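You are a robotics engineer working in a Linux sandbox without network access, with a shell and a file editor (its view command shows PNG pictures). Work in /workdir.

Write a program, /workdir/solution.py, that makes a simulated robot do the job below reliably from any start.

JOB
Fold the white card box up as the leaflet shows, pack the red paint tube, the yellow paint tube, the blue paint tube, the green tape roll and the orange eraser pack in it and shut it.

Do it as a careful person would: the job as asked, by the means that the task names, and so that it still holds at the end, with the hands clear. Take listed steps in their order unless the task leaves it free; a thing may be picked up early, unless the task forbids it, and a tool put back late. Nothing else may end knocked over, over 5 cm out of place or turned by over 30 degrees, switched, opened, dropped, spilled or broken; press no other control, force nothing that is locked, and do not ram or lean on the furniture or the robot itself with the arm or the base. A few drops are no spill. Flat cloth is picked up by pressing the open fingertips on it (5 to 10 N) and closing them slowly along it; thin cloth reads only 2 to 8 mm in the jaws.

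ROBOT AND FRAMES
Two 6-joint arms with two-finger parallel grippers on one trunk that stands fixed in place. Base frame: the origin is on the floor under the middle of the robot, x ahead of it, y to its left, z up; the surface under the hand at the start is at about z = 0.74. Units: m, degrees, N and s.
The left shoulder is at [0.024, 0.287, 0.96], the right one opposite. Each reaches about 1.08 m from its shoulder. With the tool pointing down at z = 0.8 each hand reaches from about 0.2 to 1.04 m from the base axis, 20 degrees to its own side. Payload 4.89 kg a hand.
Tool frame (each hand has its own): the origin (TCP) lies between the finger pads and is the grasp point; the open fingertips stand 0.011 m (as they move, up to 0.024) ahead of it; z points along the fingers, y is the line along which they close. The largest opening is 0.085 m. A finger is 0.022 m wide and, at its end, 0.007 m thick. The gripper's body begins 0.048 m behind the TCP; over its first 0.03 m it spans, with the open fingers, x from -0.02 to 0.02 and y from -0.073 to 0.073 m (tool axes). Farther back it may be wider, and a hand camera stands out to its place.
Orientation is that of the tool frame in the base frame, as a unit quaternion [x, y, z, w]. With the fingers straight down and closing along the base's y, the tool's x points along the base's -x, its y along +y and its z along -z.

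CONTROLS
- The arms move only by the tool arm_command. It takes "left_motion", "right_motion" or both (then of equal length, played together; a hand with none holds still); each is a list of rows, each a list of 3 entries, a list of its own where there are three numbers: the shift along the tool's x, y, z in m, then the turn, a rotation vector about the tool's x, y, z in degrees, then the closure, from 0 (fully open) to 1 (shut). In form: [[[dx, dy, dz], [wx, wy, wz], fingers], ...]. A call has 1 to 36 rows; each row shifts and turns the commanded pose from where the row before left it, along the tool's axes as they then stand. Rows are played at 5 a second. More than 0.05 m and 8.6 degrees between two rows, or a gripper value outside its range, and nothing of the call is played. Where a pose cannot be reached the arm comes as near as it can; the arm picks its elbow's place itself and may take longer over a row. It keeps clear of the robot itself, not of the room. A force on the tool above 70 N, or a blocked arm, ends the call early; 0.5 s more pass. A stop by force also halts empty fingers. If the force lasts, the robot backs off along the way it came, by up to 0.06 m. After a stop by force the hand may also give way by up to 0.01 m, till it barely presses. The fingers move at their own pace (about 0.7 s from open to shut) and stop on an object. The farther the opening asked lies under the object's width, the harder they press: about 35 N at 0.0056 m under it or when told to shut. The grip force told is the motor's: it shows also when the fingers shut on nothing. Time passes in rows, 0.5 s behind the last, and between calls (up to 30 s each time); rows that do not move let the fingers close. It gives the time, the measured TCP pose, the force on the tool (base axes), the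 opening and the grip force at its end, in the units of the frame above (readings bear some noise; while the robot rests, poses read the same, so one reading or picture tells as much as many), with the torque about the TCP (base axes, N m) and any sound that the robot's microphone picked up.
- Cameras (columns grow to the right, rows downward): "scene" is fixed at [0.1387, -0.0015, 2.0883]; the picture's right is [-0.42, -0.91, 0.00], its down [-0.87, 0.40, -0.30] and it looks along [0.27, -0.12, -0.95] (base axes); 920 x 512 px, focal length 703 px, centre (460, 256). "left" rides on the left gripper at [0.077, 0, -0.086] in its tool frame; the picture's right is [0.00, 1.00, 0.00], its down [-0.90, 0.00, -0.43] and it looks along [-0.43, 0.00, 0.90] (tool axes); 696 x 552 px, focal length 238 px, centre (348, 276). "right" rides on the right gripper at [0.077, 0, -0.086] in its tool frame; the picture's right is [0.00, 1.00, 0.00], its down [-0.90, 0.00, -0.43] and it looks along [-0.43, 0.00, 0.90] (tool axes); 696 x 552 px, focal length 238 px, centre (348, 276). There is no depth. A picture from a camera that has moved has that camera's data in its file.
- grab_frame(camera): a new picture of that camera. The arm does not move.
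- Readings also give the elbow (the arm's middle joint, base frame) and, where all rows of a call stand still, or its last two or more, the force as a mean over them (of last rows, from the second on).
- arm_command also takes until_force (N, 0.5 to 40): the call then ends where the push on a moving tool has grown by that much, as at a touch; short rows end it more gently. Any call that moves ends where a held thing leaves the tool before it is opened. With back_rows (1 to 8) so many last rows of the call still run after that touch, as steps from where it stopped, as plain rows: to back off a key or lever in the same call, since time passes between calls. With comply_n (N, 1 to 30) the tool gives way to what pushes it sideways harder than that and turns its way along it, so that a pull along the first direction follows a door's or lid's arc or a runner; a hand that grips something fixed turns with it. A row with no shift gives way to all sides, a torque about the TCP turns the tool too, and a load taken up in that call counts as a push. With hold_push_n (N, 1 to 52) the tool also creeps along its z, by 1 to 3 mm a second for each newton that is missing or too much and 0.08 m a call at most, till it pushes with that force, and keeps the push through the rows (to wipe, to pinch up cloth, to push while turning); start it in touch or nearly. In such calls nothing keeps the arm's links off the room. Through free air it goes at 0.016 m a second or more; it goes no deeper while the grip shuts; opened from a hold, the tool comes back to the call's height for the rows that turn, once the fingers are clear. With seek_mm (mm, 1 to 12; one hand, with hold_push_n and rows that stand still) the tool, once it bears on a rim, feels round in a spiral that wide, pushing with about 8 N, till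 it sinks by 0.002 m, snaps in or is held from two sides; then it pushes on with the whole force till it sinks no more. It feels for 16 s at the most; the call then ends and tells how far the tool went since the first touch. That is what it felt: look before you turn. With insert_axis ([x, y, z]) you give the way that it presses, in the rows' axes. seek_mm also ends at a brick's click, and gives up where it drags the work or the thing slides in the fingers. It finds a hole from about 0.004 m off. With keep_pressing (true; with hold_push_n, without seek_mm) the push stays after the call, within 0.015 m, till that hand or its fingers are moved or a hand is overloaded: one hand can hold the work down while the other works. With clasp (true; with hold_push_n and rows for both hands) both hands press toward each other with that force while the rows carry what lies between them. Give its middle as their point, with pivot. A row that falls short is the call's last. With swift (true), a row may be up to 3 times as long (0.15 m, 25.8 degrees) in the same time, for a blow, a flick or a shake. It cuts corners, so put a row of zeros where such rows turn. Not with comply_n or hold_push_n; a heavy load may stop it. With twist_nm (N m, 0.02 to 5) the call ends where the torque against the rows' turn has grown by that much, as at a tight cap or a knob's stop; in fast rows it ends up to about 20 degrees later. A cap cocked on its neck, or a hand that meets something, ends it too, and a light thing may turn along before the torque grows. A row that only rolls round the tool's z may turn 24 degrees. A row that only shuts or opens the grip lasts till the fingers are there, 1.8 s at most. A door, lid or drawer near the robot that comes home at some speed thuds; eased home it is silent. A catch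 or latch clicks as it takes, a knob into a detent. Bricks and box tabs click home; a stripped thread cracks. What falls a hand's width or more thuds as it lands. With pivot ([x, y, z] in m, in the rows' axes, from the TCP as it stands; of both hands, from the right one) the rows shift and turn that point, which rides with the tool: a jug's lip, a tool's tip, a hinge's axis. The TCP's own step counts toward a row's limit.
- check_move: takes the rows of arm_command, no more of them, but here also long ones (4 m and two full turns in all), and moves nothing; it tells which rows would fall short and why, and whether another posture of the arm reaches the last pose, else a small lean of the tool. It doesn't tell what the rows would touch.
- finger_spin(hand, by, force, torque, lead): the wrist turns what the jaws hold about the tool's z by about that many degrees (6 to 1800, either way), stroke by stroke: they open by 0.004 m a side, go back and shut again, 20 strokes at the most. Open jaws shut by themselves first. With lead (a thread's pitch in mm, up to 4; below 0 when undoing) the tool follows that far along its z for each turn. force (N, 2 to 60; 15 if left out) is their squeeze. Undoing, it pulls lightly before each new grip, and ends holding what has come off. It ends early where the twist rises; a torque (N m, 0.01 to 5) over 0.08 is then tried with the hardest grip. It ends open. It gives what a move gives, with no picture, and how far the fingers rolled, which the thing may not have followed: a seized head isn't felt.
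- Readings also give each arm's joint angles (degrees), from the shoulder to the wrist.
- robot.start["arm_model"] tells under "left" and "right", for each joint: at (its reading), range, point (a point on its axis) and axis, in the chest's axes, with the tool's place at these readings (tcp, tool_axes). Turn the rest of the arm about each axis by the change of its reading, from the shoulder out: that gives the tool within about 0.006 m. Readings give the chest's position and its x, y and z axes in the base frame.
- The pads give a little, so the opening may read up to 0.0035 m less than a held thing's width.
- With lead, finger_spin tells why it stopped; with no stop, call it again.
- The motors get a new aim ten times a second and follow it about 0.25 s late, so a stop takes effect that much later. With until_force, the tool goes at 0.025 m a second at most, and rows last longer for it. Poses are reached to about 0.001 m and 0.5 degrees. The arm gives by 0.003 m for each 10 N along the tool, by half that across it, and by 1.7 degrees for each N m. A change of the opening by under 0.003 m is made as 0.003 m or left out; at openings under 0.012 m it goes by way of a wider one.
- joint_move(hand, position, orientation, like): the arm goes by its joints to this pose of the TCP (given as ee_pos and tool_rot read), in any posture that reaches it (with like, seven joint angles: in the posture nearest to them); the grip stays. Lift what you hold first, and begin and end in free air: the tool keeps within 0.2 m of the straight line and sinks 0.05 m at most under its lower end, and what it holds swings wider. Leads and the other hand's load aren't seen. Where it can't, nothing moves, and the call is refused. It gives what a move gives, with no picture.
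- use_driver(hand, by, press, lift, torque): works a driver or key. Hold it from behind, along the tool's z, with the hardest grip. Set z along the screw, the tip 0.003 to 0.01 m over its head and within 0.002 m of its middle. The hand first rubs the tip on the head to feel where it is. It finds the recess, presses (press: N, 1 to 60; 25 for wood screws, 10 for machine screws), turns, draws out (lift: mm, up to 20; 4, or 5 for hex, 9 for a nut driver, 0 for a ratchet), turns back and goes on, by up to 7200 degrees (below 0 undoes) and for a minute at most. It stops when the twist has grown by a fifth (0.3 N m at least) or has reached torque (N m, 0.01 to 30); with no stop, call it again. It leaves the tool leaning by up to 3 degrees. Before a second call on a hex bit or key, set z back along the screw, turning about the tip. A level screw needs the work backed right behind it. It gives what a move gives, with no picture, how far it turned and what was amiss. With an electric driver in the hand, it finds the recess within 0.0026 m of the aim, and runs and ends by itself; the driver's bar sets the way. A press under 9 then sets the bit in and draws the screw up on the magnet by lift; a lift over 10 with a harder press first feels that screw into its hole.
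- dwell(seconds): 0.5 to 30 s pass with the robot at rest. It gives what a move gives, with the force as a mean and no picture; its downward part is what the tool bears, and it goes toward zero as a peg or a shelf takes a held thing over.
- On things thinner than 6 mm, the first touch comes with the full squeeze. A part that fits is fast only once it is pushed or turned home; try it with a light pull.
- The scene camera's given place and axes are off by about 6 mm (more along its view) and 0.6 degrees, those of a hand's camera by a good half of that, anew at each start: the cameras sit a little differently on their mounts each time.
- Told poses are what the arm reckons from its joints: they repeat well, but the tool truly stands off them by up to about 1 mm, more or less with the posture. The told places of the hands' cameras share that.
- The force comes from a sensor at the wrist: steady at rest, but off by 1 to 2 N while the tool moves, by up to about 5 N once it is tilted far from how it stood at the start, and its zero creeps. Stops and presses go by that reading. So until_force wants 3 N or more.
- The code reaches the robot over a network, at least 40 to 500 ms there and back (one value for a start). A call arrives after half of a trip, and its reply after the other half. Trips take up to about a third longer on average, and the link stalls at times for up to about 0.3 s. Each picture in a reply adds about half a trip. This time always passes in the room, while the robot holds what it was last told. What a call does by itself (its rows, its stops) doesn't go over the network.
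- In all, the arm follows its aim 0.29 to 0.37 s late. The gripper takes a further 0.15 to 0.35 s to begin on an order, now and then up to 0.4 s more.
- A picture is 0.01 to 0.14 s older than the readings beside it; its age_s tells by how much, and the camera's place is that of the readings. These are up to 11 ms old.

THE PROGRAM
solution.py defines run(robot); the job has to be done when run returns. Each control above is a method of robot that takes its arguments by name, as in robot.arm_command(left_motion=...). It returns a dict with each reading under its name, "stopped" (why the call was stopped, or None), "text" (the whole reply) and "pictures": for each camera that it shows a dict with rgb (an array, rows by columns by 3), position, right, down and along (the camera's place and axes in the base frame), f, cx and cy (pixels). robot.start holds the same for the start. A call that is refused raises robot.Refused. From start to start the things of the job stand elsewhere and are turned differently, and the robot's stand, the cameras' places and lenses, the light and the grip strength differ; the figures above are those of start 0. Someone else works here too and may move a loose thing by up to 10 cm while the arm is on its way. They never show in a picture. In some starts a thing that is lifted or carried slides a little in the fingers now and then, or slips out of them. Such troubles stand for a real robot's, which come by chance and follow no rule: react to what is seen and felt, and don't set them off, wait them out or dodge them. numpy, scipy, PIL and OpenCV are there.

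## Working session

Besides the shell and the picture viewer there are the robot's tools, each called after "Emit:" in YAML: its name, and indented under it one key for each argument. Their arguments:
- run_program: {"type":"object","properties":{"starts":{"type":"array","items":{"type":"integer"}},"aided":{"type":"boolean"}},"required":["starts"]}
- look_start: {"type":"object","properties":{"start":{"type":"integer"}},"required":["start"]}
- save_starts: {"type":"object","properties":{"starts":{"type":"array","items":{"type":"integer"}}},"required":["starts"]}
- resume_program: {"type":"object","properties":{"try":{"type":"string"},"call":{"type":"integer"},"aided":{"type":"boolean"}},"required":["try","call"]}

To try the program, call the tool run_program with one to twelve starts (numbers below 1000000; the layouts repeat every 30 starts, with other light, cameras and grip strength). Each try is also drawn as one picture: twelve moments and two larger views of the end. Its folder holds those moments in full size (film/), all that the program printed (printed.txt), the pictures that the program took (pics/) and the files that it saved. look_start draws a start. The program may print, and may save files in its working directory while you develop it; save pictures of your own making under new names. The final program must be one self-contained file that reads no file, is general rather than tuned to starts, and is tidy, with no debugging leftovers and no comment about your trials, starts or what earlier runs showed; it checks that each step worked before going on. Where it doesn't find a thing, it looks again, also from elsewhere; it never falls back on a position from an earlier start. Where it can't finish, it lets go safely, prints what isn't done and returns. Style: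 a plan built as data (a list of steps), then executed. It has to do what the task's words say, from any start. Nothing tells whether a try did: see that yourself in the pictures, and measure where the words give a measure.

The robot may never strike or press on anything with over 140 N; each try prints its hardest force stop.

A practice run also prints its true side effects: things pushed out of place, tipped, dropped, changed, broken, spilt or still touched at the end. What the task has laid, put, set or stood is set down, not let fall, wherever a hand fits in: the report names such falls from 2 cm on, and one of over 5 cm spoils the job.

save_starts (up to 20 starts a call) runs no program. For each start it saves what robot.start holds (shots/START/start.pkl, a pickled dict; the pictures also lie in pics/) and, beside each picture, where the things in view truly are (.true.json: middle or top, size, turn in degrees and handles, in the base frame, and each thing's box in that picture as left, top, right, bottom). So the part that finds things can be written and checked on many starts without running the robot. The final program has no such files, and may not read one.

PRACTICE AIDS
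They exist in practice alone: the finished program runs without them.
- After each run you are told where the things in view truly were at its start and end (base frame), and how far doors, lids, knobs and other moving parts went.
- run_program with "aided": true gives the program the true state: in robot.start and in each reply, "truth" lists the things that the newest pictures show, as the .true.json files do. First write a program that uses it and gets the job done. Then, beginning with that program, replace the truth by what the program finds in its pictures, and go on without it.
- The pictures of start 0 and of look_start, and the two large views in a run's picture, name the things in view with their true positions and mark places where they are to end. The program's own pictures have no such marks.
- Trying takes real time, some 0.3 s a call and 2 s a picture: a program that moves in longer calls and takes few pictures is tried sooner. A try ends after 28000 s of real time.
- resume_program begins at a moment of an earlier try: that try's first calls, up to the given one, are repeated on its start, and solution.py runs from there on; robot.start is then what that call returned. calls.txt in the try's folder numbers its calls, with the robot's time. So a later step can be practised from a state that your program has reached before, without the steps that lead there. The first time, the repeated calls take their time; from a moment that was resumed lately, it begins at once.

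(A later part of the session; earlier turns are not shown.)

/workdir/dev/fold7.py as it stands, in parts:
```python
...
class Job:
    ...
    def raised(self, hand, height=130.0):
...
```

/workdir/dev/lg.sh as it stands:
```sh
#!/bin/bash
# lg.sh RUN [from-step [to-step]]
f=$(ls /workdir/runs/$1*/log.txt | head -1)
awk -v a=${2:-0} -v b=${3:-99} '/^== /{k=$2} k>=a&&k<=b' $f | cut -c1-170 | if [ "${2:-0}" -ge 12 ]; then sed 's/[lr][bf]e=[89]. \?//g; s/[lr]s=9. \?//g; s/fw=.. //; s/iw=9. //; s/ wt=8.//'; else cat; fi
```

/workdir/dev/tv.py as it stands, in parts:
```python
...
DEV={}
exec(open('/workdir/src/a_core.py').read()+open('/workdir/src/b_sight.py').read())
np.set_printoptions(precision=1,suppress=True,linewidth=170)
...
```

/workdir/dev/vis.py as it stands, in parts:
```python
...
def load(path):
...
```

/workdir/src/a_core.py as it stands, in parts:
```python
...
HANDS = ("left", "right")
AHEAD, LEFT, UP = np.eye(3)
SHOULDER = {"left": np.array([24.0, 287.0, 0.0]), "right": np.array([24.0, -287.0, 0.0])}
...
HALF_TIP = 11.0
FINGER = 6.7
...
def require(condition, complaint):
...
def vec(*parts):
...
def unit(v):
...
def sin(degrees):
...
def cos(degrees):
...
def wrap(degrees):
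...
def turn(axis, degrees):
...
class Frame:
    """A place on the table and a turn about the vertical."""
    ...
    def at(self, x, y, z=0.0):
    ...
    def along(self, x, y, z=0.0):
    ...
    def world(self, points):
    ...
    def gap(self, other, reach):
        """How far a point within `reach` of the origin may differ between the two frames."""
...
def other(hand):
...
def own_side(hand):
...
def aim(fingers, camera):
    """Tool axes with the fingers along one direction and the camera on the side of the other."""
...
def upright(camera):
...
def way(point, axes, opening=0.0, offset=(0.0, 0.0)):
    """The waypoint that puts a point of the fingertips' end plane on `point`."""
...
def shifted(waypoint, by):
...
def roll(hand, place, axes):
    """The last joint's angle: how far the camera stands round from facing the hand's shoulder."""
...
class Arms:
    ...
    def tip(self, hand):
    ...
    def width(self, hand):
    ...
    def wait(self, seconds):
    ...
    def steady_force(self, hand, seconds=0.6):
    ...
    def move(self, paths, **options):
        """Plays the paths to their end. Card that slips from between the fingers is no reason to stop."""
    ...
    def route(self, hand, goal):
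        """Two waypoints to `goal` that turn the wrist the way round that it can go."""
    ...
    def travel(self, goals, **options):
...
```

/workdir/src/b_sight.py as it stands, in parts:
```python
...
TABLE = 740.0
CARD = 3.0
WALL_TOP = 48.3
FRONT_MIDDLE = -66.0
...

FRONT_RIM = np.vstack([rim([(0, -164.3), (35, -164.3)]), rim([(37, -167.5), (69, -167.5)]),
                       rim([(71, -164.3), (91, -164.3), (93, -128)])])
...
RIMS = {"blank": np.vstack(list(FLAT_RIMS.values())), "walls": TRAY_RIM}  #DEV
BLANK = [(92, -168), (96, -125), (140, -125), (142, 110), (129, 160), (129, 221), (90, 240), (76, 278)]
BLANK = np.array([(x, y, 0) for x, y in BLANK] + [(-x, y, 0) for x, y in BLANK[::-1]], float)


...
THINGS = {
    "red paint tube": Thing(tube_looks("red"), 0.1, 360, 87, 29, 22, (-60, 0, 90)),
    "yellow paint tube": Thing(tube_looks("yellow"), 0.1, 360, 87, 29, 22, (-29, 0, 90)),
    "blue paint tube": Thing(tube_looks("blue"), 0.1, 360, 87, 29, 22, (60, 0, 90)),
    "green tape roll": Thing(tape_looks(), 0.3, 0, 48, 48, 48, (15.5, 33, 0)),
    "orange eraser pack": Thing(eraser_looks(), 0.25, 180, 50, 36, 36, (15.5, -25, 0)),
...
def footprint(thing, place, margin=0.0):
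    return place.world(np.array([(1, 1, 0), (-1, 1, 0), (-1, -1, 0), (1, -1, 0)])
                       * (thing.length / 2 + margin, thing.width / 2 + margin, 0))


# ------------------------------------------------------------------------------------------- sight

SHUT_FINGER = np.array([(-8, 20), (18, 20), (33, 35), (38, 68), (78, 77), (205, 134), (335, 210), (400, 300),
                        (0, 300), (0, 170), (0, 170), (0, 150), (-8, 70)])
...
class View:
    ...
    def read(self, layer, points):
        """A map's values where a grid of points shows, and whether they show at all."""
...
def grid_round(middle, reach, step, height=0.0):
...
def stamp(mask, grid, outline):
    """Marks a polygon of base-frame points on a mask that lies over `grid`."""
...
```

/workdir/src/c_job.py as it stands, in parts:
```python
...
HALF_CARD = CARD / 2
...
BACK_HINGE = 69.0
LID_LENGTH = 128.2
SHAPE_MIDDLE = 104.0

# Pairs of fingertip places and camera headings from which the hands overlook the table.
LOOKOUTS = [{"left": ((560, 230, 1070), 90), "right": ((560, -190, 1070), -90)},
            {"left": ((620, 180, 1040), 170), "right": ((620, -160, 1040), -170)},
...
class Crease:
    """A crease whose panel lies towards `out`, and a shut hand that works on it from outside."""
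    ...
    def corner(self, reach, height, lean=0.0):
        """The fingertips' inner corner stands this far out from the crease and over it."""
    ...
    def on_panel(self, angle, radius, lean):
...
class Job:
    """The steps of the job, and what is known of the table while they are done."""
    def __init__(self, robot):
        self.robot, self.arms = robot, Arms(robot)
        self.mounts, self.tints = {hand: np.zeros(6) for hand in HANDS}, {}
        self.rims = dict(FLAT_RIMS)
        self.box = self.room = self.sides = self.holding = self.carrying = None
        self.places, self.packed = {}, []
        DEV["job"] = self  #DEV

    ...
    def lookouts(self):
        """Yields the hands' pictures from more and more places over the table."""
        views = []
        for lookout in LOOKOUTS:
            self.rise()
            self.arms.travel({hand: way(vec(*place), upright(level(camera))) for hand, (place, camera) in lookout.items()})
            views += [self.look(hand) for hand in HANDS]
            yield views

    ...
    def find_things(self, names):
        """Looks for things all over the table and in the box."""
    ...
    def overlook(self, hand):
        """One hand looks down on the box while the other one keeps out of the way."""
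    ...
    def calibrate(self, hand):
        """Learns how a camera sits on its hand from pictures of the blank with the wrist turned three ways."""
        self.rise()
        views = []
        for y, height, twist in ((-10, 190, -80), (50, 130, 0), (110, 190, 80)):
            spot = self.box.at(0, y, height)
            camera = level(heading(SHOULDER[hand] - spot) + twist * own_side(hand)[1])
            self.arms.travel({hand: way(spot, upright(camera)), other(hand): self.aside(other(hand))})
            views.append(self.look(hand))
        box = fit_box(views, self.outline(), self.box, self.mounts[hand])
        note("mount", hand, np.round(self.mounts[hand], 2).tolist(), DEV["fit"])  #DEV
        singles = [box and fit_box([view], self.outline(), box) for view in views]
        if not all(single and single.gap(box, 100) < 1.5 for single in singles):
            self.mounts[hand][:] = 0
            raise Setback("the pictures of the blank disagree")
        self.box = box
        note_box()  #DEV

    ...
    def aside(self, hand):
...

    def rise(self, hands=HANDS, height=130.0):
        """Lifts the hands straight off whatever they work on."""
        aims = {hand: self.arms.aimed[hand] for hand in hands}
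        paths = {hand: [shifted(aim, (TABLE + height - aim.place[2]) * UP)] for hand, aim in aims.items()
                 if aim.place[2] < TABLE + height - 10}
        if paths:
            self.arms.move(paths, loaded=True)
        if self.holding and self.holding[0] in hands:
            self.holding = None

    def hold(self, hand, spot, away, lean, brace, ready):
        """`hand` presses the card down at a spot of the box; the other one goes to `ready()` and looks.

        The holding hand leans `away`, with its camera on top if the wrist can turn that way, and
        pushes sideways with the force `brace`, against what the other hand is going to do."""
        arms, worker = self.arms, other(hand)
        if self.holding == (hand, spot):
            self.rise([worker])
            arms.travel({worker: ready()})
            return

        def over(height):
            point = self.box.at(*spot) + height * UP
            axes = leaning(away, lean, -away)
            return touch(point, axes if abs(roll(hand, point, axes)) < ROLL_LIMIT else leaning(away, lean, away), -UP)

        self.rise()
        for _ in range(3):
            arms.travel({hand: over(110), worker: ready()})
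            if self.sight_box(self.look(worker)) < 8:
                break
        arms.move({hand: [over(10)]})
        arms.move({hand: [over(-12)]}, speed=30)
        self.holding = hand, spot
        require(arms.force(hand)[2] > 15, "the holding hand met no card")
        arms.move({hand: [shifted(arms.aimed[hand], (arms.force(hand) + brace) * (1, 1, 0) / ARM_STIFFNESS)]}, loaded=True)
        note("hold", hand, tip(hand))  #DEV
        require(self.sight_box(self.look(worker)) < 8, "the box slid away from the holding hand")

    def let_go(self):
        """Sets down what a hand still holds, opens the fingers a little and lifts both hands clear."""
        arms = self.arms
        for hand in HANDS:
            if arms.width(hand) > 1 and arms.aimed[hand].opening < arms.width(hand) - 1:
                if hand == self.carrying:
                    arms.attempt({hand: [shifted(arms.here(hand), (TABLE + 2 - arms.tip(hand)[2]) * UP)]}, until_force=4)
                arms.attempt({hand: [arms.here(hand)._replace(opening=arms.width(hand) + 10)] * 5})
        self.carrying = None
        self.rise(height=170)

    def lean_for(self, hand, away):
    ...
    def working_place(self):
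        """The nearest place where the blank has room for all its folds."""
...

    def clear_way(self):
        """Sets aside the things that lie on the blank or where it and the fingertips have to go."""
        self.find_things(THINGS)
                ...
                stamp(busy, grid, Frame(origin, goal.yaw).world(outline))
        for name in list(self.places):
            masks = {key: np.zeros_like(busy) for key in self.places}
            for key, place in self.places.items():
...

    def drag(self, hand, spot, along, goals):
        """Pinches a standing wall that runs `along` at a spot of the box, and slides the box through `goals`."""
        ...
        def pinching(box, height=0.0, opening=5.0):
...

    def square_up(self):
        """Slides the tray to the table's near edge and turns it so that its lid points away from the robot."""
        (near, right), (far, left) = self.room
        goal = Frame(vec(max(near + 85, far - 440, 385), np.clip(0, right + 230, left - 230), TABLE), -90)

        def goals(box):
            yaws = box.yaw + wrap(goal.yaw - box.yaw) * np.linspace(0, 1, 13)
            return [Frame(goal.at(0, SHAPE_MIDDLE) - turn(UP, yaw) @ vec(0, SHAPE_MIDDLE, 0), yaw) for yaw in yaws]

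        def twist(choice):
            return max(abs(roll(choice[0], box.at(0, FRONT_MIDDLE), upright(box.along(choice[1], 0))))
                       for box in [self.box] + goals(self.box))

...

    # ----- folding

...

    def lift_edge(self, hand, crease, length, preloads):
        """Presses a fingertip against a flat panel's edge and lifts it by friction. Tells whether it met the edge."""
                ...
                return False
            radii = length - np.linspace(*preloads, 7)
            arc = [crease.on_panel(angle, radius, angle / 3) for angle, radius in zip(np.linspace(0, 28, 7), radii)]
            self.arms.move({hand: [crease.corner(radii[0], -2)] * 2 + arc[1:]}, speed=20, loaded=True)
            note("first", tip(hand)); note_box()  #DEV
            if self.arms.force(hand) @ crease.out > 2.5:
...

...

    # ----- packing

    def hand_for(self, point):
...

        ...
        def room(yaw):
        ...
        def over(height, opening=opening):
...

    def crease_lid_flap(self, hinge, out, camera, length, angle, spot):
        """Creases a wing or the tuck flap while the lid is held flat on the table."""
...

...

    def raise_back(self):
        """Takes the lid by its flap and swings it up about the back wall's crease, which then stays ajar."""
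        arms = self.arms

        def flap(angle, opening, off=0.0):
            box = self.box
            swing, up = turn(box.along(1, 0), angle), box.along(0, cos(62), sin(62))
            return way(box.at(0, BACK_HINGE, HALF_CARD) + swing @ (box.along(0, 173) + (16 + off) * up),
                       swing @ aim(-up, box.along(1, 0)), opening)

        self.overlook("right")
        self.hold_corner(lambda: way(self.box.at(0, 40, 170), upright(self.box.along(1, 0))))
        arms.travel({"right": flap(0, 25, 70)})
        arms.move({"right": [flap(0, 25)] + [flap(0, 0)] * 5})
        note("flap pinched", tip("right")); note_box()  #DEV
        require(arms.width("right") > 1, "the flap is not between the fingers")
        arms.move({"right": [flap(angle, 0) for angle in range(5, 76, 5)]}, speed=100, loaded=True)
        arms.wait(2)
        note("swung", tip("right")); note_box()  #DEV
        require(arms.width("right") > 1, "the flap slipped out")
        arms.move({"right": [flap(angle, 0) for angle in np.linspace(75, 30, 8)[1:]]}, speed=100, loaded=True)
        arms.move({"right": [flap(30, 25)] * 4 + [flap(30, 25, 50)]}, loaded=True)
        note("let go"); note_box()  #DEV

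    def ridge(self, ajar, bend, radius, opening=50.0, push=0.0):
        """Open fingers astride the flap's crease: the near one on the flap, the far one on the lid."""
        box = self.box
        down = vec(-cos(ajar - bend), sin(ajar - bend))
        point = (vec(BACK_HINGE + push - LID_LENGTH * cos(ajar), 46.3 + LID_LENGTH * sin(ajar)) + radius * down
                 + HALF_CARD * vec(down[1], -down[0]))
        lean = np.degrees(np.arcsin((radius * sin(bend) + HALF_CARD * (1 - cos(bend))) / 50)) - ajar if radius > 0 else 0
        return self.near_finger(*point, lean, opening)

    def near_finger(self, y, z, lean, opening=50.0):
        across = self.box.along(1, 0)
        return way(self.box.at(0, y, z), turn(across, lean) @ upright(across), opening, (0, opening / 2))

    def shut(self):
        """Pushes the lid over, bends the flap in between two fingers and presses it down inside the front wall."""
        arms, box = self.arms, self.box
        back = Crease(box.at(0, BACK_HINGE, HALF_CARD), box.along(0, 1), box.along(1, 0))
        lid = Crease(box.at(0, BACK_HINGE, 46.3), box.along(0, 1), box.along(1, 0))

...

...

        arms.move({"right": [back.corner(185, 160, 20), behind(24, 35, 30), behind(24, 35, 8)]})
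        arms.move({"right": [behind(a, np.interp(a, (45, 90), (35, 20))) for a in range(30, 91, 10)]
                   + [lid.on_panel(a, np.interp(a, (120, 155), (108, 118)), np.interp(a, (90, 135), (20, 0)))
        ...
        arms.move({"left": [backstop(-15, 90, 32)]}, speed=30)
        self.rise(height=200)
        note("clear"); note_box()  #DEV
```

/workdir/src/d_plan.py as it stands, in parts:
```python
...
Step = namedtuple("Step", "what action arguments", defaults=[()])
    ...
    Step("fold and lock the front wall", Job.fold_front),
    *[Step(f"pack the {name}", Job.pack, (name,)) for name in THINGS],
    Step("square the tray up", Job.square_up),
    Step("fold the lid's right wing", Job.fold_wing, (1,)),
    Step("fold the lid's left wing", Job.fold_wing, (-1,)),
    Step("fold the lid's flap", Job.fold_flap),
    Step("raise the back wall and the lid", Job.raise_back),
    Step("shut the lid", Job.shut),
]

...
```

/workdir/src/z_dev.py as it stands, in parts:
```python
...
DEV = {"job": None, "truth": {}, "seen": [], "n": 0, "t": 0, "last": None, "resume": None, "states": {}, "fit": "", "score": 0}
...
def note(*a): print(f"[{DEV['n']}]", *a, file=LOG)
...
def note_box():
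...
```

```bash
cd /workdir && dev/lg.sh 048 12 | head -150
```

```text
== 15 pack the green tape roll @call 164 t=330
       gre 120 (624.6 -249.5 0.0) 0.95 true (1.4 0.5 0.0) z0 tilt0
       gre 58 None 0.27 true 
[170] FAILED the green tape roll is not where it was
[174] sight n105/118 eig29 bare0.00 bloat0.54 rms0.28
      true (-0.7 -1.7 -0.2) 
       gre  (705.6 -293.5 0.0) 0.87 true (0.4 0.5 0.0) z0 tilt0
       ora  (703.6 -205.5 158.0) 0.73 true (-0.2 -0.6 5.0) z0 tilt0
       gre 120 (705.6 -293.5 0.0) 0.94 true (0.4 0.5 0.0) z0 tilt0
       gre 58 (705.6 -293.5 0.0) 0.92 true (0.4 0.5 0.0) z0 tilt0
[188] gripped r tip(266.9 172.1 0.3) e(-0.3 -0.0 0.3) F(0.8 -0.4 2.9) w46.9 18.8
       gre  (705.6 -293.5 0.0) 0.92 true (0.4 1.5 0.0) z0 tilt0
[189] lifted r tip(267.5 171.7 63.7) e(0.1 -0.5 -1.3) F(0.5 -0.2 -0.9) w46.9 None
       gre  (705.6 -293.5 0.0) 0.92 true (-0.6 0.5 0.0) z63 tilt1
[190] carried r tip(15.5 33.3 74.0) e(0.0 0.4 0.4) F(0.8 0.2 -0.4) w46.9 None
       gre  (578.9 -34.8 267.2) 0.92 true (-0.8 0.1 0.0) z74 tilt0
[191] down r tip(15.6 34.1 7.3) e(0.1 1.0 0.7) F(0.2 0.0 0.2) w46.9 None
       gre  (578.9 -34.8 267.2) 0.92 true (0.1 1.1 0.0) z7 tilt1
       gre put (578.9 -33.8 0.0) 0.96 true (1.1 -1.2 0.0) z3 tilt0
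== 16 pack the orange eraser pack @call 195 t=374
       ora 120 (702.6 -204.5 162.0) 0.91 true (-1.5 0.0 1.0) z0 tilt0
       ora 58 (702.6 -205.5 164.0) 0.94 true (-1.2 -0.9 -1.0) z0 tilt0
[204] gripped r tip(179.8 165.1 1.1) e(0.0 0.0 0.1) F(0.4 -0.2 0.4) w35.7 15.2
       ora  (702.6 -205.5 164.0) 0.94 true (-1.5 0.1 0.0) z0 tilt0
[205] lifted r tip(180.1 164.4 65.3) e(0.2 -0.7 -0.7) F(0.7 0.2 -1.1) w35.7 None
       ora  (702.6 -205.5 164.0) 0.94 true (-0.5 0.3 0.0) z64 tilt0
[206] carried r tip(14.5 -24.2 74.7) e(-0.9 0.9 1.2) F(0.6 0.0 -0.6) w35.7 None
       ora  (521.0 -32.0 267.2) 0.94 true (-2.0 0.9 -0.2) z74 tilt0
[207] down r tip(15.2 -24.8 6.9) e(-0.4 0.2 0.4) F(0.5 -0.5 0.3) w35.7 None
       ora  (521.0 -32.0 267.2) 0.94 true (-1.0 -0.0 -0.2) z6 tilt0
       ora put (519.0 -29.0 86.0) 0.61 true (-1.9 -1.2 2.0) z3 tilt0
== 17 square the tray up @call 211 t=402
[214] sight n139/142 eig31 bare0.00 bloat0.04 rms0.45
      true (-1.1 0.8 0.4) 
[217] pinch r tip(-0.4 -66.1 29.1) e(-0.5 -0.1 -0.8) F(0.7 -0.3 -0.1) w9.5
[221] sight n137/141 eig30 bare0.00 bloat0.01 rms0.39
      true (-1.1 0.6 0.3) 
== 18 fold the lid's right wing @call 221 t=419
[224] sight n102/100 eig22 bare0.00 bloat-0.61 rms0.28
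      true (0.1 -2.0 0.4)  
[227] hold left l tip(-10.7 181.5 8.9) e(-1.1 3.2 11.4) F(-3.3 -0.8 21.2) w0.0
[229] sight n102/101 eig22 bare0.00 bloat-0.71 rms0.23
      true (0.2 -2.0 0.5)  
[231] feel 3.5 r tip(139.3 189.2 0.0) e(2.6 -0.8 0.5) F(9.3 -0.7 3.7) w0.0
[231] hinge [ 91.4 190.    1.5]
[232] first r tip(134.9 189.9 12.2) e(5.0 -0.2 -0.3) F(15.3 0.0 -0.1) w0.0
      true (-0.8 -1.0 0.5)  rlw=22 
[234] second r tip(127.3 189.4 18.7) e(1.2 -0.5 -1.0) F(4.3 -0.5 -2.9) w0.0
      true (-0.8 -1.0 0.5)  rlw=42 
[236] over r tip(73.7 190.0 11.0) e(0.6 -0.0 0.6) F(2.1 -0.3 2.4) w0.0
      true (-0.8 -1.0 0.5)  rlw=163 
[238] resistance 3.7
      true (-0.8 -1.0 0.5)  rlw=96 
== 19 fold the lid's left wing @call 238 t=458
[242] sight n103/103 eig22 bare0.00 bloat-0.13 rms0.34
      true (-2.1 -3.7 -0.1)  rlw=96 
[245] hold right r tip(10.9 180.0 8.7) e(1.2 2.1 11.2) F(3.3 -2.1 24.6) w0.0
[247] sight n103/103 eig22 bare0.00 bloat-0.08 rms0.31
      true (-2.0 -3.8 -0.2)  rlw=96 
[249] feel 3.5 l tip(-140.3 191.7 1.6) e(-3.5 1.6 2.1) F(-10.6 0.5 -0.8) w0.0
[249] hinge [-92.3 190.    1.5]
[250] first l tip(-135.7 192.1 15.3) e(-4.8 1.9 2.8) F(-14.0 0.7 1.1) w0.0
      true (-1.0 -2.8 -0.2)  llw=25 rlw=96 
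[252] second l tip(-127.8 191.3 21.1) e(-1.0 1.2 1.3) F(-4.0 0.4 -2.6) w0.0
      true (-1.0 -2.8 -0.2)  llw=46 rlw=96 
[254] over l tip(-73.8 191.9 13.5) e(-0.0 1.7 3.1) F(-2.2 0.7 1.8) w0.0
      true (-1.0 -2.8 -0.2)  llw=160 rlw=96 
[256] resistance 2.0
      true (-1.0 -2.8 -0.2)  llw=94 rlw=96 
== 20 fold the lid's flap @call 256 t=497
[260] sight n84/83 eig21 bare0.00 bloat-0.46 rms0.23
      true (0.9 -2.1 0.5)  llw=94 rlw=96 
[263] hold left l tip(-26.0 162.2 8.9) e(-0.2 2.2 11.3) F(0.0 -5.9 25.2) w0.0
[265] sight n84/83 eig21 bare0.00 bloat-0.43 rms0.21
      true (1.0 -2.2 0.5)  llw=94 rlw=96 
[267] feel 3.5 r tip(29.7 288.0 -0.1) e(-0.2 2.4 0.4) F(-1.9 7.6 0.0) w0.0
[267] hinge [ 30.  240.9   1.5]
[268] first r tip(31.3 283.0 13.9) e(1.3 4.1 1.7) F(1.4 11.7 -0.2) w0.0
      true (-1.0 -3.2 -0.5)  llw=94 lf=25 rlw=96 
[270] second r tip(30.0 276.0 18.6) e(0.0 1.0 -0.7) F(0.4 4.8 -1.9) w0.0
      true (-1.0 -3.2 -0.5)  llw=94 lf=42 rlw=96 
[272] over r tip(30.1 245.1 27.1) e(0.1 1.2 0.3) F(0.7 3.8 2.1) w0.0
      true (-1.0 -3.2 -0.5)  llw=94 lf=100 rlw=96 
[274] resistance 4.6
      true (-1.0 -3.2 -0.5)  llw=94 lf=58 rlw=96 
== 21 raise the back wall and the lid @call 274 t=539
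[278] sight n80/80 eig15 bare0.00 bloat0.86 rms0.25
      true (0.3 -0.4 0.3)  llw=94
[281] sight n63/68 eig13 bare0.00 bloat0.65 rms0.24
      true (-0.1 -1.1 0.3) 
[284] hold left l tip(-78.8 -65.7 53.3) e(0.5 2.3 10.5) F(0.7 -2.1 34.3) w0.0
[286] sight n61/67 eig9 bare0.00 bloat0.15 rms0.22
      true (-0.7 -1.6 0.4)  iw=86 wt=93
[288] flap pinched r tip(-0.4 249.0 16.0) e(-0.4 -0.3 0.4) F(-0.9 -2.8 2.7) w3.2
      true (-0.7 -1.6 0.4)  iw=86 llw=94 lf=61 rlw=96 wt=94
[290] swung r tip(0.2 103.5 180.3) e(0.3 1.4 0.9) F(2.9 0.6 -1.7) w3.2
      true (-0.7 -1.6 0.4) tilt1 iw=85 llw=94 l=11 lf=60 rlw=96 wt=94
[292] let go
      true (-0.7 -0.6 0.4)  iw=85 llw=94 lf=58 rlw=96 wt=94
== 22 shut the lid @call 292 t=573
[294] lid over r tip(-1.1 -30.5 99.1) e(-1.1 0.2 1.6) F(0.4 1.6 1.2) w0.0
      true (-0.7 -0.6 0.4)  iw=85 llw=94 l=63 lf=58 rlw=96 wt=94
[295] astride r tip(-1.0 -40.2 94.0) e(-0.9 0.5 1.3) F(0.6 0.4 1.5) w50.4
      true (-0.7 -0.6 0.4)  iw=85 llw=94 l=62 lf=60 rlw=96 wt=94
[298] backstop l tip(-17.4 80.6 25.9) e(0.5 -0.7 0.2) F(0.3 1.1 0.0) w0.0
      true (-0.7 -0.6 0.4)  bw=90 iw=85 llw=94 l=62 lf=60 wt=94
[299] in r tip(0.4 -30.0 60.6) e(0.4 -0.2 1.1) F(1.3 -1.1 2.3) w51.4
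      true (-0.7 -0.6 1.4)  bw=87 iw=85 l=78 lf=102 wt=94
[300] !! stopped in row 5 (right hand): the held thing left the tool; the commanded pose is now the measured one 
[302] pressed r tip(0.1 -38.4 49.3) e(0.2 0.2 0.4) F(0.4 0.3 1.1) w50.4
      true (-0.7 -0.6 1.4)  bw=88 iw=85 l=93 lf=86 wt=94
[305] clear
      true (-0.7 -0.6 1.4)  bw=87 iw=85 l=94 lf=86 rlw=96 wt=94
```

View /workdir/runs/048_start8/film.png

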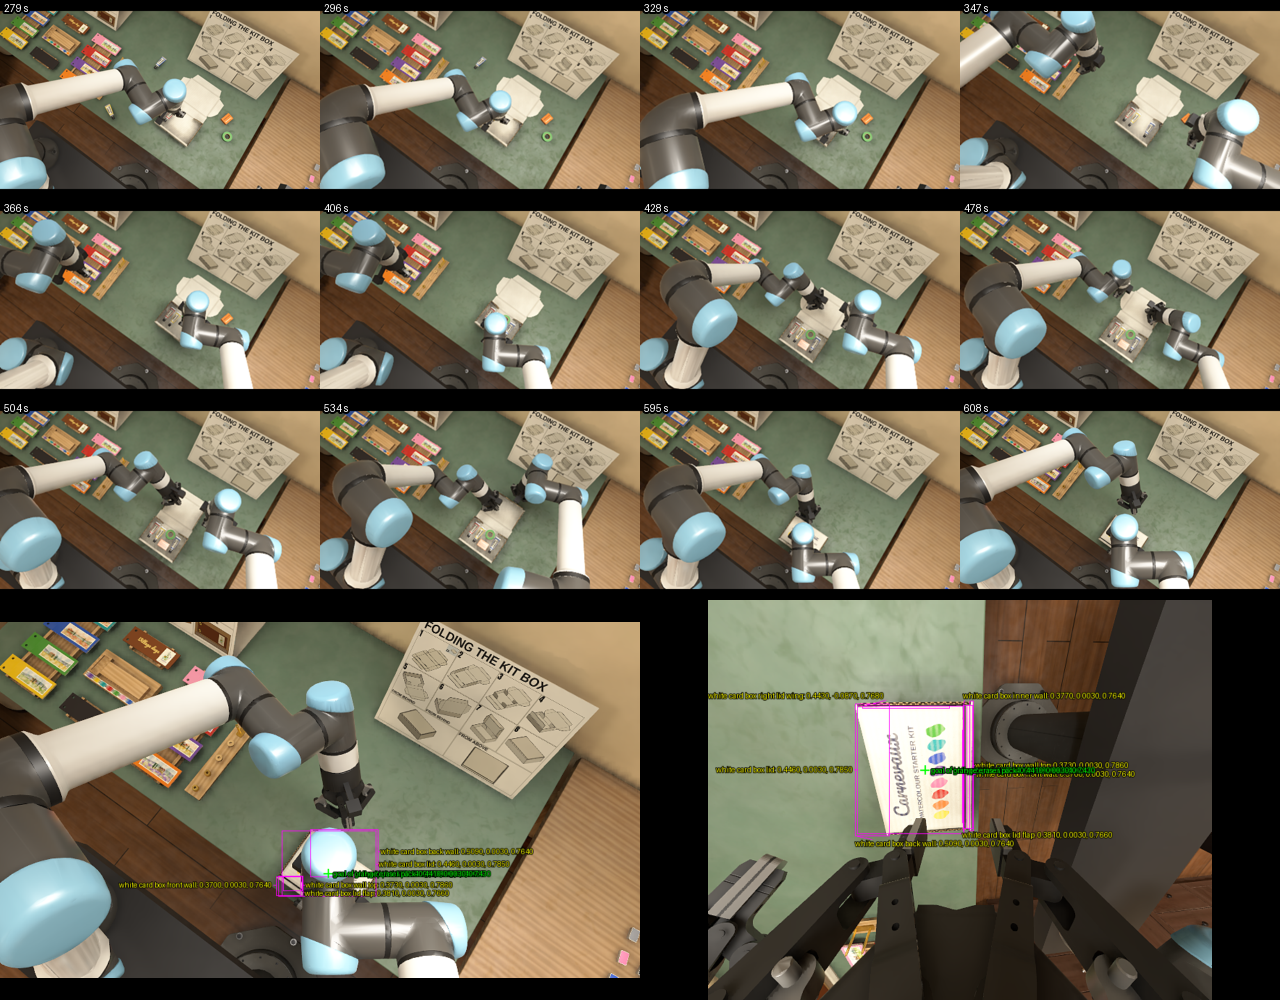

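```bash
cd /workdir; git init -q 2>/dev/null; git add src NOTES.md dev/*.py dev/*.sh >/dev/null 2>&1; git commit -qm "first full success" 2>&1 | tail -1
```

```text
bash: line 261: git: command not found
```

```bash
cd /workdir && mkdir -p bak && cp -r src bak/src_048 && ls pics | head -40 && python3 - <<'E'
import glob,json,cv2,numpy as np
from PIL import Image
best=None
for f in glob.glob('shots/*/pics/000_*.true.json'):
    for t in json.load(open(f))['things']:
        if 'leaflet' in t['name'] or 'instruc' in t['name']: print(f,t); break
    else: continue
    break
im=Image.open('runs/048_start8/film/'+sorted(__import__('os').listdir('runs/048_start8/film'))[5]); print(im.size)
im.crop((540,0,900,250)).resize((1440,1000),Image.LANCZOS).save('pics/m.png')
E
```

```text
items.png
leaf.png
m.png
o.png
ov0.png
ov1.png
shots/5/pics/000_scene.true.json {'name': 'leaflet', 'centre': [0.89, -0.079, 0.873], 'size': [0.42, 0.193, 0.265], 'yaw': -100.0, 'tilt': 0, 'foot_top_z': [0.74, 1.005], 'box': [485, 0, 819, 192]}
(640, 400)
```

View /workdir/pics/m.png

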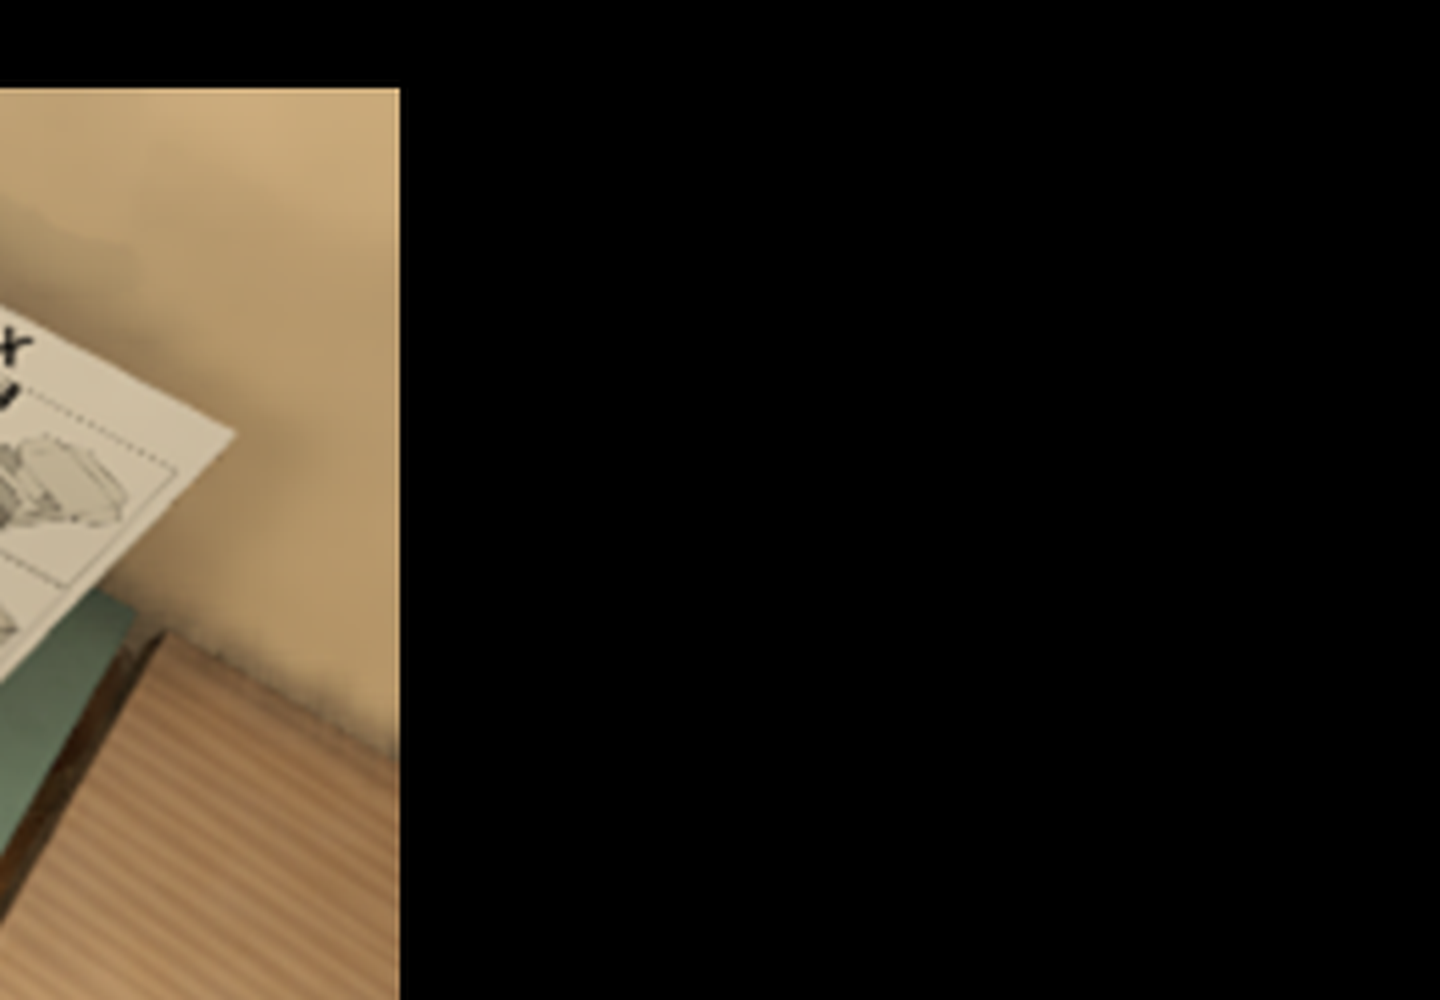

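View /workdir/pics/leaf.png

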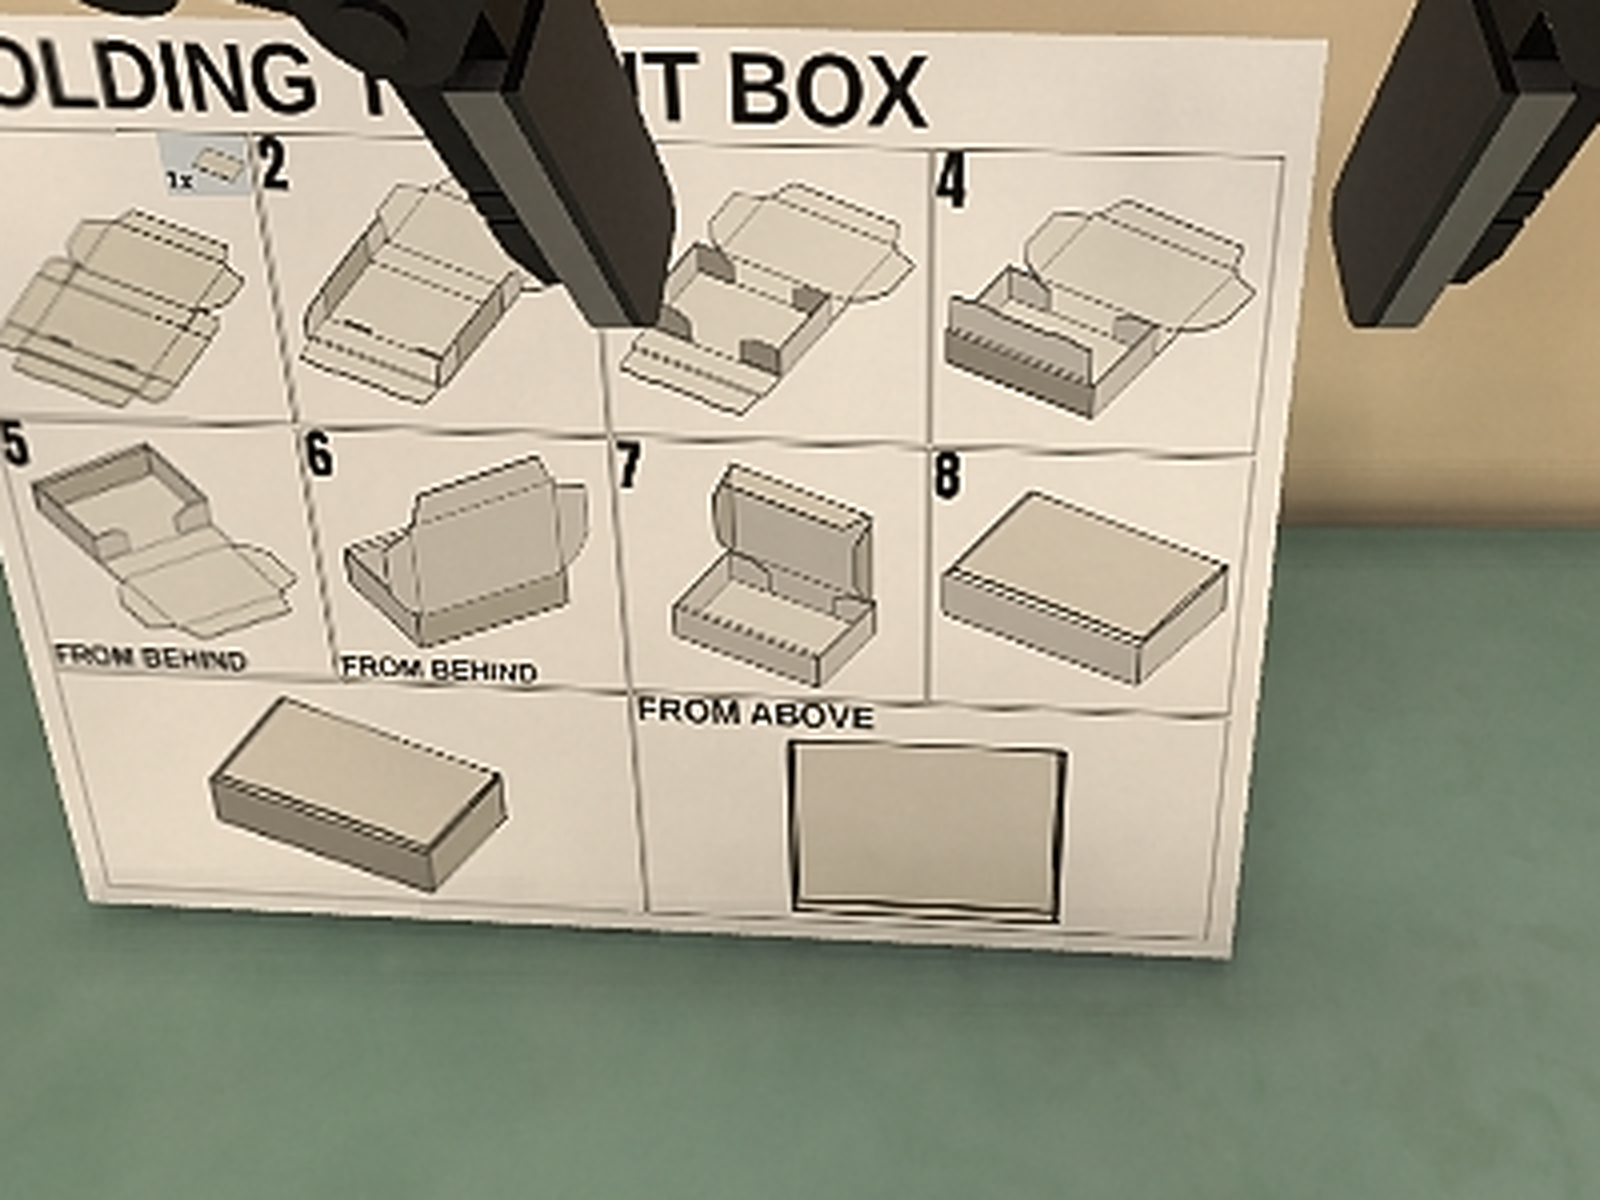

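```bash
cd /workdir && python3 - <<'E'
p='src/c_job.py'; s=open(p).read()
def cut(a,b): return s[s.index(a):s.index(b)]
def rep(a,b,n=1):
    global s
    assert s.count(a)>=1,a
    s=s.replace(a,b)
rep('''LID_LENGTH = 128.2
SHAPE_MIDDLE = 104.0
''','''LID_LENGTH = 128.2
FLAP_HINGE = 173.0
LID_AT_REST = 55.0
SHAPE_MIDDLE = 104.0
''')
rep("        self.places, self.packed = {}, []\n","        self.places, self.packed, self.ceiling = {}, [], 130.0\n")
rep('''            self.rise()
            self.arms.travel({hand: way(vec(*place)''','''            self.fly({hand: way(vec(*place)''')
rep('''        self.rise()
        spot = self.box.at(0, 0, 170)
        home = unit(SHOULDER[hand] - spot * (1, 1, 0))
        self.arms.travel(''','''        spot = self.box.at(0, 0, max(170, self.ceiling - 15))
        home = unit(SHOULDER[hand] - spot * (1, 1, 0))
        self.fly(''')
rep('''        self.rise()
        views = []
        for y, height, twist''','''        views = []
        for y, height, twist''')
rep("self.arms.travel({hand: way(spot, upright(camera)), other","self.fly({hand: way(spot, upright(camera)), other")
rep(cut("    def rise(self","    def hold(self"),'''    def raised(self, waypoint):
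        lack = TABLE + self.ceiling - waypoint.place[2]
        return shifted(waypoint, lack * UP) if lack > 10 else waypoint

    def rise(self, hands=HANDS):
        """Lifts the hands straight off whatever they work on."""
        paths = {hand: [self.raised(aim)] for hand, aim in self.arms.aimed.items()
                 if hand in hands and self.raised(aim) is not aim}
        if self.holding and self.holding[0] in hands:
            self.holding = None
        if paths:
            self.arms.move(paths, loaded=True)

    def fly(self, goals):
        """Takes hands to their goals high enough to clear the box."""
        self.rise(goals)
        self.arms.move({hand: self.arms.route(hand, self.raised(goal)) + [goal] for hand, goal in goals.items()})

''')
rep('''            self.rise([worker])
            arms.travel({worker: ready()})
''','''            self.fly({worker: ready()})
''')
rep('''        self.rise()
        for _ in range(3):
            arms.travel({hand: over(110), worker: ready()})''','''        for _ in range(3):
            self.fly({hand: over(110), worker: ready()})''')
rep("        self.rise(height=170)\n","        self.rise()\n")
rep(cut("    def clear_way(self","        for name in list(self.places):"),'''    def lid_place(self):
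        """Where both hands can work on the lid: at the table's near edge, with the lid pointing away."""
        (near, right), (far, left) = self.room
        return Frame(vec(max(near + 85, far - 440, 385), np.clip(0, right + 230, left - 230), TABLE), -90)

    def way_to_lid_place(self, box):
        """The tray's places from `box` on: it slides over, then turns about the middle of its outline."""
        goal = self.lid_place()
        yaws = np.linspace(box.yaw, box.yaw + wrap(goal.yaw - box.yaw), 13)
        places = [Frame(goal.at(0, SHAPE_MIDDLE) - turn(UP, yaw) @ vec(0, SHAPE_MIDDLE, 0), yaw) for yaw in yaws]
        return [Frame(origin, box.yaw) for origin in np.linspace(box.origin, places[0].origin, 8)] + places[1:]

    def outlines_to_come(self):
        """Where the box and the hands that fold it still have to go."""
        work, outlines = self.box, [self.lid_place().world(oblong(-180, 180, -200, 600))]
        if "front" in self.rims:
            work = self.working_place()
            outlines += [Frame(origin, work.yaw).world(outline) for origin in np.linspace(self.box.origin, work.origin, 12)
                         for outline in (BLANK, oblong(-176, 176, -14, 14), oblong(-40, 40, -200, 0))]
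        return outlines + [box.world(OPEN_BOX) for box in self.way_to_lid_place(work)]

    def clear_way(self):
        """Sets aside the things that lie on the blank or in the way of the folding."""
        self.find_things(THINGS)
        grid = grid_round(self.room.mean(axis=0), (self.room[1] - self.room[0]) / 2, 3.0)
        busy = np.zeros(grid.shape[:2], np.uint8)
        for outline in self.outlines_to_come():
            stamp(busy, grid, outline)
''')
rep('''        self.rise()
        arms.travel({hand: pinching(self.box, 110, 28)''','''        self.fly({hand: pinching(self.box, 110, 28)''')
rep(cut("    def square_up(self","    # ----- folding"),'''    def square_up(self):
        """Slides the tray by its front wall to the place for the lid's folds."""
        def twist(choice):
            return max(abs(roll(choice[0], box.at(0, FRONT_MIDDLE), upright(box.along(choice[1], 0))))
                       for box in self.way_to_lid_place(self.box))

        hand, camera = min(((hand, camera) for hand in HANDS for camera in (-1, 1)), key=twist)
        self.drag(hand, (0, FRONT_MIDDLE, 30), (camera, 0), self.way_to_lid_place)
        require(self.box.gap(self.lid_place(), 100) < 25, "the tray did not follow the hand")

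''')
rep("def lift_edge(self, hand, crease, length, preloads):","def lift_edge(self, hand, crease, length, preloads, angle=28):")
rep('''            radii = length - np.linspace(*preloads, 7)
            arc = [crease.on_panel(angle, radius, angle / 3) for angle, radius in zip(np.linspace(0, 28, 7), radii)]
            self.arms.move({hand: [crease.corner(radii[0], -2)] * 2 + arc[1:]}, speed=20, loaded=True)
''','''            arc = [crease.on_panel(*point) for point in np.linspace((0, length - preloads[0], 0), (angle, length - preloads[1], 9), 7)]
            self.arms.move({hand: [crease.corner(length - preloads[0], -2)] * 2 + arc[1:]}, speed=20, loaded=True)
''')
# lid stage
lid='''    def raise_back(self):
        """Lifts the lid by its far edge and stands it up together with the back wall."""
        arms = self.arms
        self.hold("left", (-20, -15, CARD), self.box.along(-1, 0), 35, self.box.along(0, 5),
                  lambda: way(self.box.at(70, 190, 150), upright(self.box.along(0, -1))))
        back = Crease(self.box.at(-10, BACK_HINGE, HALF_CARD), self.box.along(0, 1), self.box.along(0, -1))
        self.rims.pop("lid", None)
        self.lift_edge("right", back, FLAP_HINGE + 36, (4, 7), 10)
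        self.ceiling = 215
        for point in ((14, 201, 20), (20, 199, 25), (35, 197, 25), (50, 196, 25), (65, 195, 25), (80, 195, 20), (92, 195, 15), (104, 195, 10)):
            arms.move({"right": [back.on_panel(*point)]}, speed=80, loaded=True)
            note(point, tip("right")); note_box()  #DEV
        arms.wait(6)
        arms.move({"right": [back.on_panel(*point) for point in ((92, 195, 15), (80, 195, 20), (65, 195, 25), (52, 200, 25),
                                                                 (50, 235, 20))]}, speed=80, loaded=True)
        note("back"); note_box()  #DEV

    def on_flap(self, hand, angle, beyond, opening, bend=0.0):
        """Jaws astride the flap, with their tips `beyond` its crease, while the lid stands at `angle`."""
        box, outward = self.box, own_side(hand)
        outward = box.along(np.sign(box.along(1, 0) @ outward), 0)
        up = box.along(0, cos(angle + bend), sin(angle + bend))
        crease = box.at(0, BACK_HINGE + FLAP_HINGE * cos(angle), HALF_CARD + FLAP_HINGE * sin(angle))
        return way(crease + beyond * up, aim(-cos(20) * up - sin(20) * outward, outward), opening)

    def take_lid(self, hand, beyond):
        """Pinches the raised lid at its top, from wide open so that its slope need not be known well."""
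        arms = self.arms
        self.overlook(hand)
        self.fly({hand: self.on_flap(hand, LID_AT_REST, 60, 70)})
        arms.move({hand: [self.on_flap(hand, LID_AT_REST, 10, opening) for opening in (70, 55, 40, 25, 25)]
                   + [self.on_flap(hand, LID_AT_REST, beyond, 25)] + [self.on_flap(hand, LID_AT_REST, beyond, 0)] * 5}, speed=80)
        note("taken", tip(hand)); note_box()  #DEV
        require(arms.width(hand) > 1, "the lid is not between the fingers")

    def fold_wing(self, side):
        """One hand holds the lid upright while the other one sweeps a wing round onto its inside."""
        arms, hand = self.arms, "right" if side > 0 else "left"
        holder = other(hand)
        self.take_lid(holder, -14)
        swing = [self.on_flap(holder, angle, -14, 0) for angle in np.linspace(LID_AT_REST, 90, 6)]
        arms.move({holder: swing}, speed=100, loaded=True)
        note("upright", tip(holder)); note_box()  #DEV

        def pushing(a, gap=0.0):
            flat, inward = self.box.along(side, 0), self.box.along(0, -1)
            behind = HALF_CARD + HALF_TIP * abs(cos(a)) + FINGER * abs(sin(a)) + gap
            return way(self.box.at(side * 92.3, BACK_HINGE, 132) + 24 * (cos(a) * flat + sin(a) * inward)
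                       - behind * (cos(a) * inward - sin(a) * flat), aim(-UP - 0.27 * flat + 0.22 * cos(a) * inward, inward))

        self.fly({hand: pushing(0, 12)})
        for part in np.linspace(0, 172, 21)[1:].reshape(4, 5):
            arms.move({hand: [pushing(a) for a in part]}, speed=50, loaded=True)
            note(part[-1], tip(hand), tip(holder)); note_box()  #DEV
        pushed = arms.steady_force(hand, 6)
        arms.move({hand: [pushing(a) for a in np.linspace(172, 70, 7)[1:]] + [pushing(70, 15)]}, speed=80, loaded=True)
        resistance = (pushed - arms.steady_force(hand)) @ self.box.along(0, -1)
        note("resistance", round(resistance, 1)); note_box()  #DEV
        self.fly({hand: self.aside(hand)})
        arms.move({holder: swing[::-1] + [self.on_flap(holder, LID_AT_REST, -14, 25)] * 4
                   + [self.on_flap(holder, LID_AT_REST, 60, 25)]}, speed=100, loaded=True)
        note("released"); note_box()  #DEV
        require(resistance > 1.2, "the wing slipped off the finger")

    def fold_flap(self):
        """Pinches the flap and twists it over, only so far that it will later spring against the front wall."""
        arms = self.arms
        self.take_lid("right", 10)
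        twist = [self.on_flap("right", np.interp(bend, (0, 100), (LID_AT_REST, 48)), 10, 0, bend) for bend in np.linspace(0, 103, 13)]
        for part in (twist[:5], twist[5:9], twist[9:]):
            arms.move({"right": part}, speed=60, loaded=True)
            note("twist", tip("right")); note_box()  #DEV
        arms.wait(6)
        require(arms.width("right") > 1, "the flap slipped out")
        arms.move({"right": twist[:6:-1] + [self.on_flap("right", 51, 10, 25, 60)] * 4 + [self.on_flap("right", 51, 60, 25, 60)]},
                  speed=80, loaded=True)
        note("released"); note_box()  #DEV

'''
rep(cut("    def crease_lid_flap(","    def ridge("),"")
rep("    # ----- packing\n",lid+"    # ----- packing\n")
rep('''        self.rise()
        for height in (120, 58):
            arms.travel({hand: over(height), other(hand): self.aside(other(hand))})
''','''        self.fly({hand: over(120), other(hand): self.aside(other(hand))})
        for height in (120, 58):
            arms.travel({hand: over(height)})
''')
rep('''        arms, box = self.arms, self.box
        back = Crease(box.at(0, BACK_HINGE, HALF_CARD), box.along(0, 1), box.along(1, 0))''','''        self.overlook("right")
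        self.hold("left", (-88, -67, WALL_TOP), self.box.along(-1, 0), 35, self.box.along(0, 0),
                  lambda: way(self.box.at(0, 0, 170), upright(self.box.along(1, 0))))
        arms, box = self.arms, self.box
        back = Crease(box.at(0, BACK_HINGE, HALF_CARD), box.along(0, 1), box.along(1, 0))''')
rep('''        arms.move({"right": [back.corner(185, 160, 20), behind(24, 35, 30), behind(24, 35, 8)]})
        arms.move({"right": [behind(a, np.interp(a, (45, 90), (35, 20))) for a in range(30, 91, 10)]''','''        self.fly({"right": behind(45, 35, 20)})
        arms.move({"right": [behind(a, np.interp(a, (45, 90), (35, 20))) for a in range(50, 91, 10)]''')
rep("        self.rise(height=200)\n","        self.rise()\n")
open(p,'w').write(s)

p='src/b_sight.py'; s=open(p).read()
rep('''BLANK = [(92, -168), (96, -125), (140, -125), (142, 110), (129, 160), (129, 221), (90, 240), (76, 278)]
BLANK = np.array([(x, y, 0) for x, y in BLANK] + [(-x, y, 0) for x, y in BLANK[::-1]], float)
''','''BLANK = mirrored([(92, -168), (96, -125), (140, -125), (142, 110), (129, 160), (129, 221), (90, 240), (76, 278)])
OPEN_BOX = mirrored([(98, -72), (98, 120), (129, 160), (129, 221), (90, 240), (76, 278)])
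''')
rep('''FRONT_RIM = np.vstack''','''def mirrored(corners):
    return np.array([(x, y, 0) for x, y in corners] + [(-x, y, 0) for x, y in corners[::-1]], float)


def oblong(x0, x1, y0, y1):
    return np.array([(x0, y0, 0), (x1, y0, 0), (x1, y1, 0), (x0, y1, 0)], float)


FRONT_RIM = np.vstack''')
rep(cut("    return place.world(np.array([(1, 1, 0)","\n\n# ------------------------------------------------------------------------------------------- sight"),'''    return place.world(oblong(-1, 1, -1, 1) * (thing.length / 2 + margin, thing.width / 2 + margin, 0))
''')
open(p,'w').write(s)

p='src/d_plan.py'; s=open(p).read()
rep(cut('    *[Step(f"pack the','    Step("shut the lid"'),'''    Step("square the tray up", Job.square_up),
    Step("stand the back wall and the lid up", Job.raise_back),
    Step("fold the lid's left wing", Job.fold_wing, (-1,)),
    Step("fold the lid's right wing", Job.fold_wing, (1,)),
    Step("fold the lid's flap", Job.fold_flap),
    *[Step(f"pack the {name}", Job.pack, (name,)) for name in THINGS],
''')
open(p,'w').write(s)
E
python3 src/build.py from=046:12 last=17 once
```

```text
resume 046_start8 call 115
```

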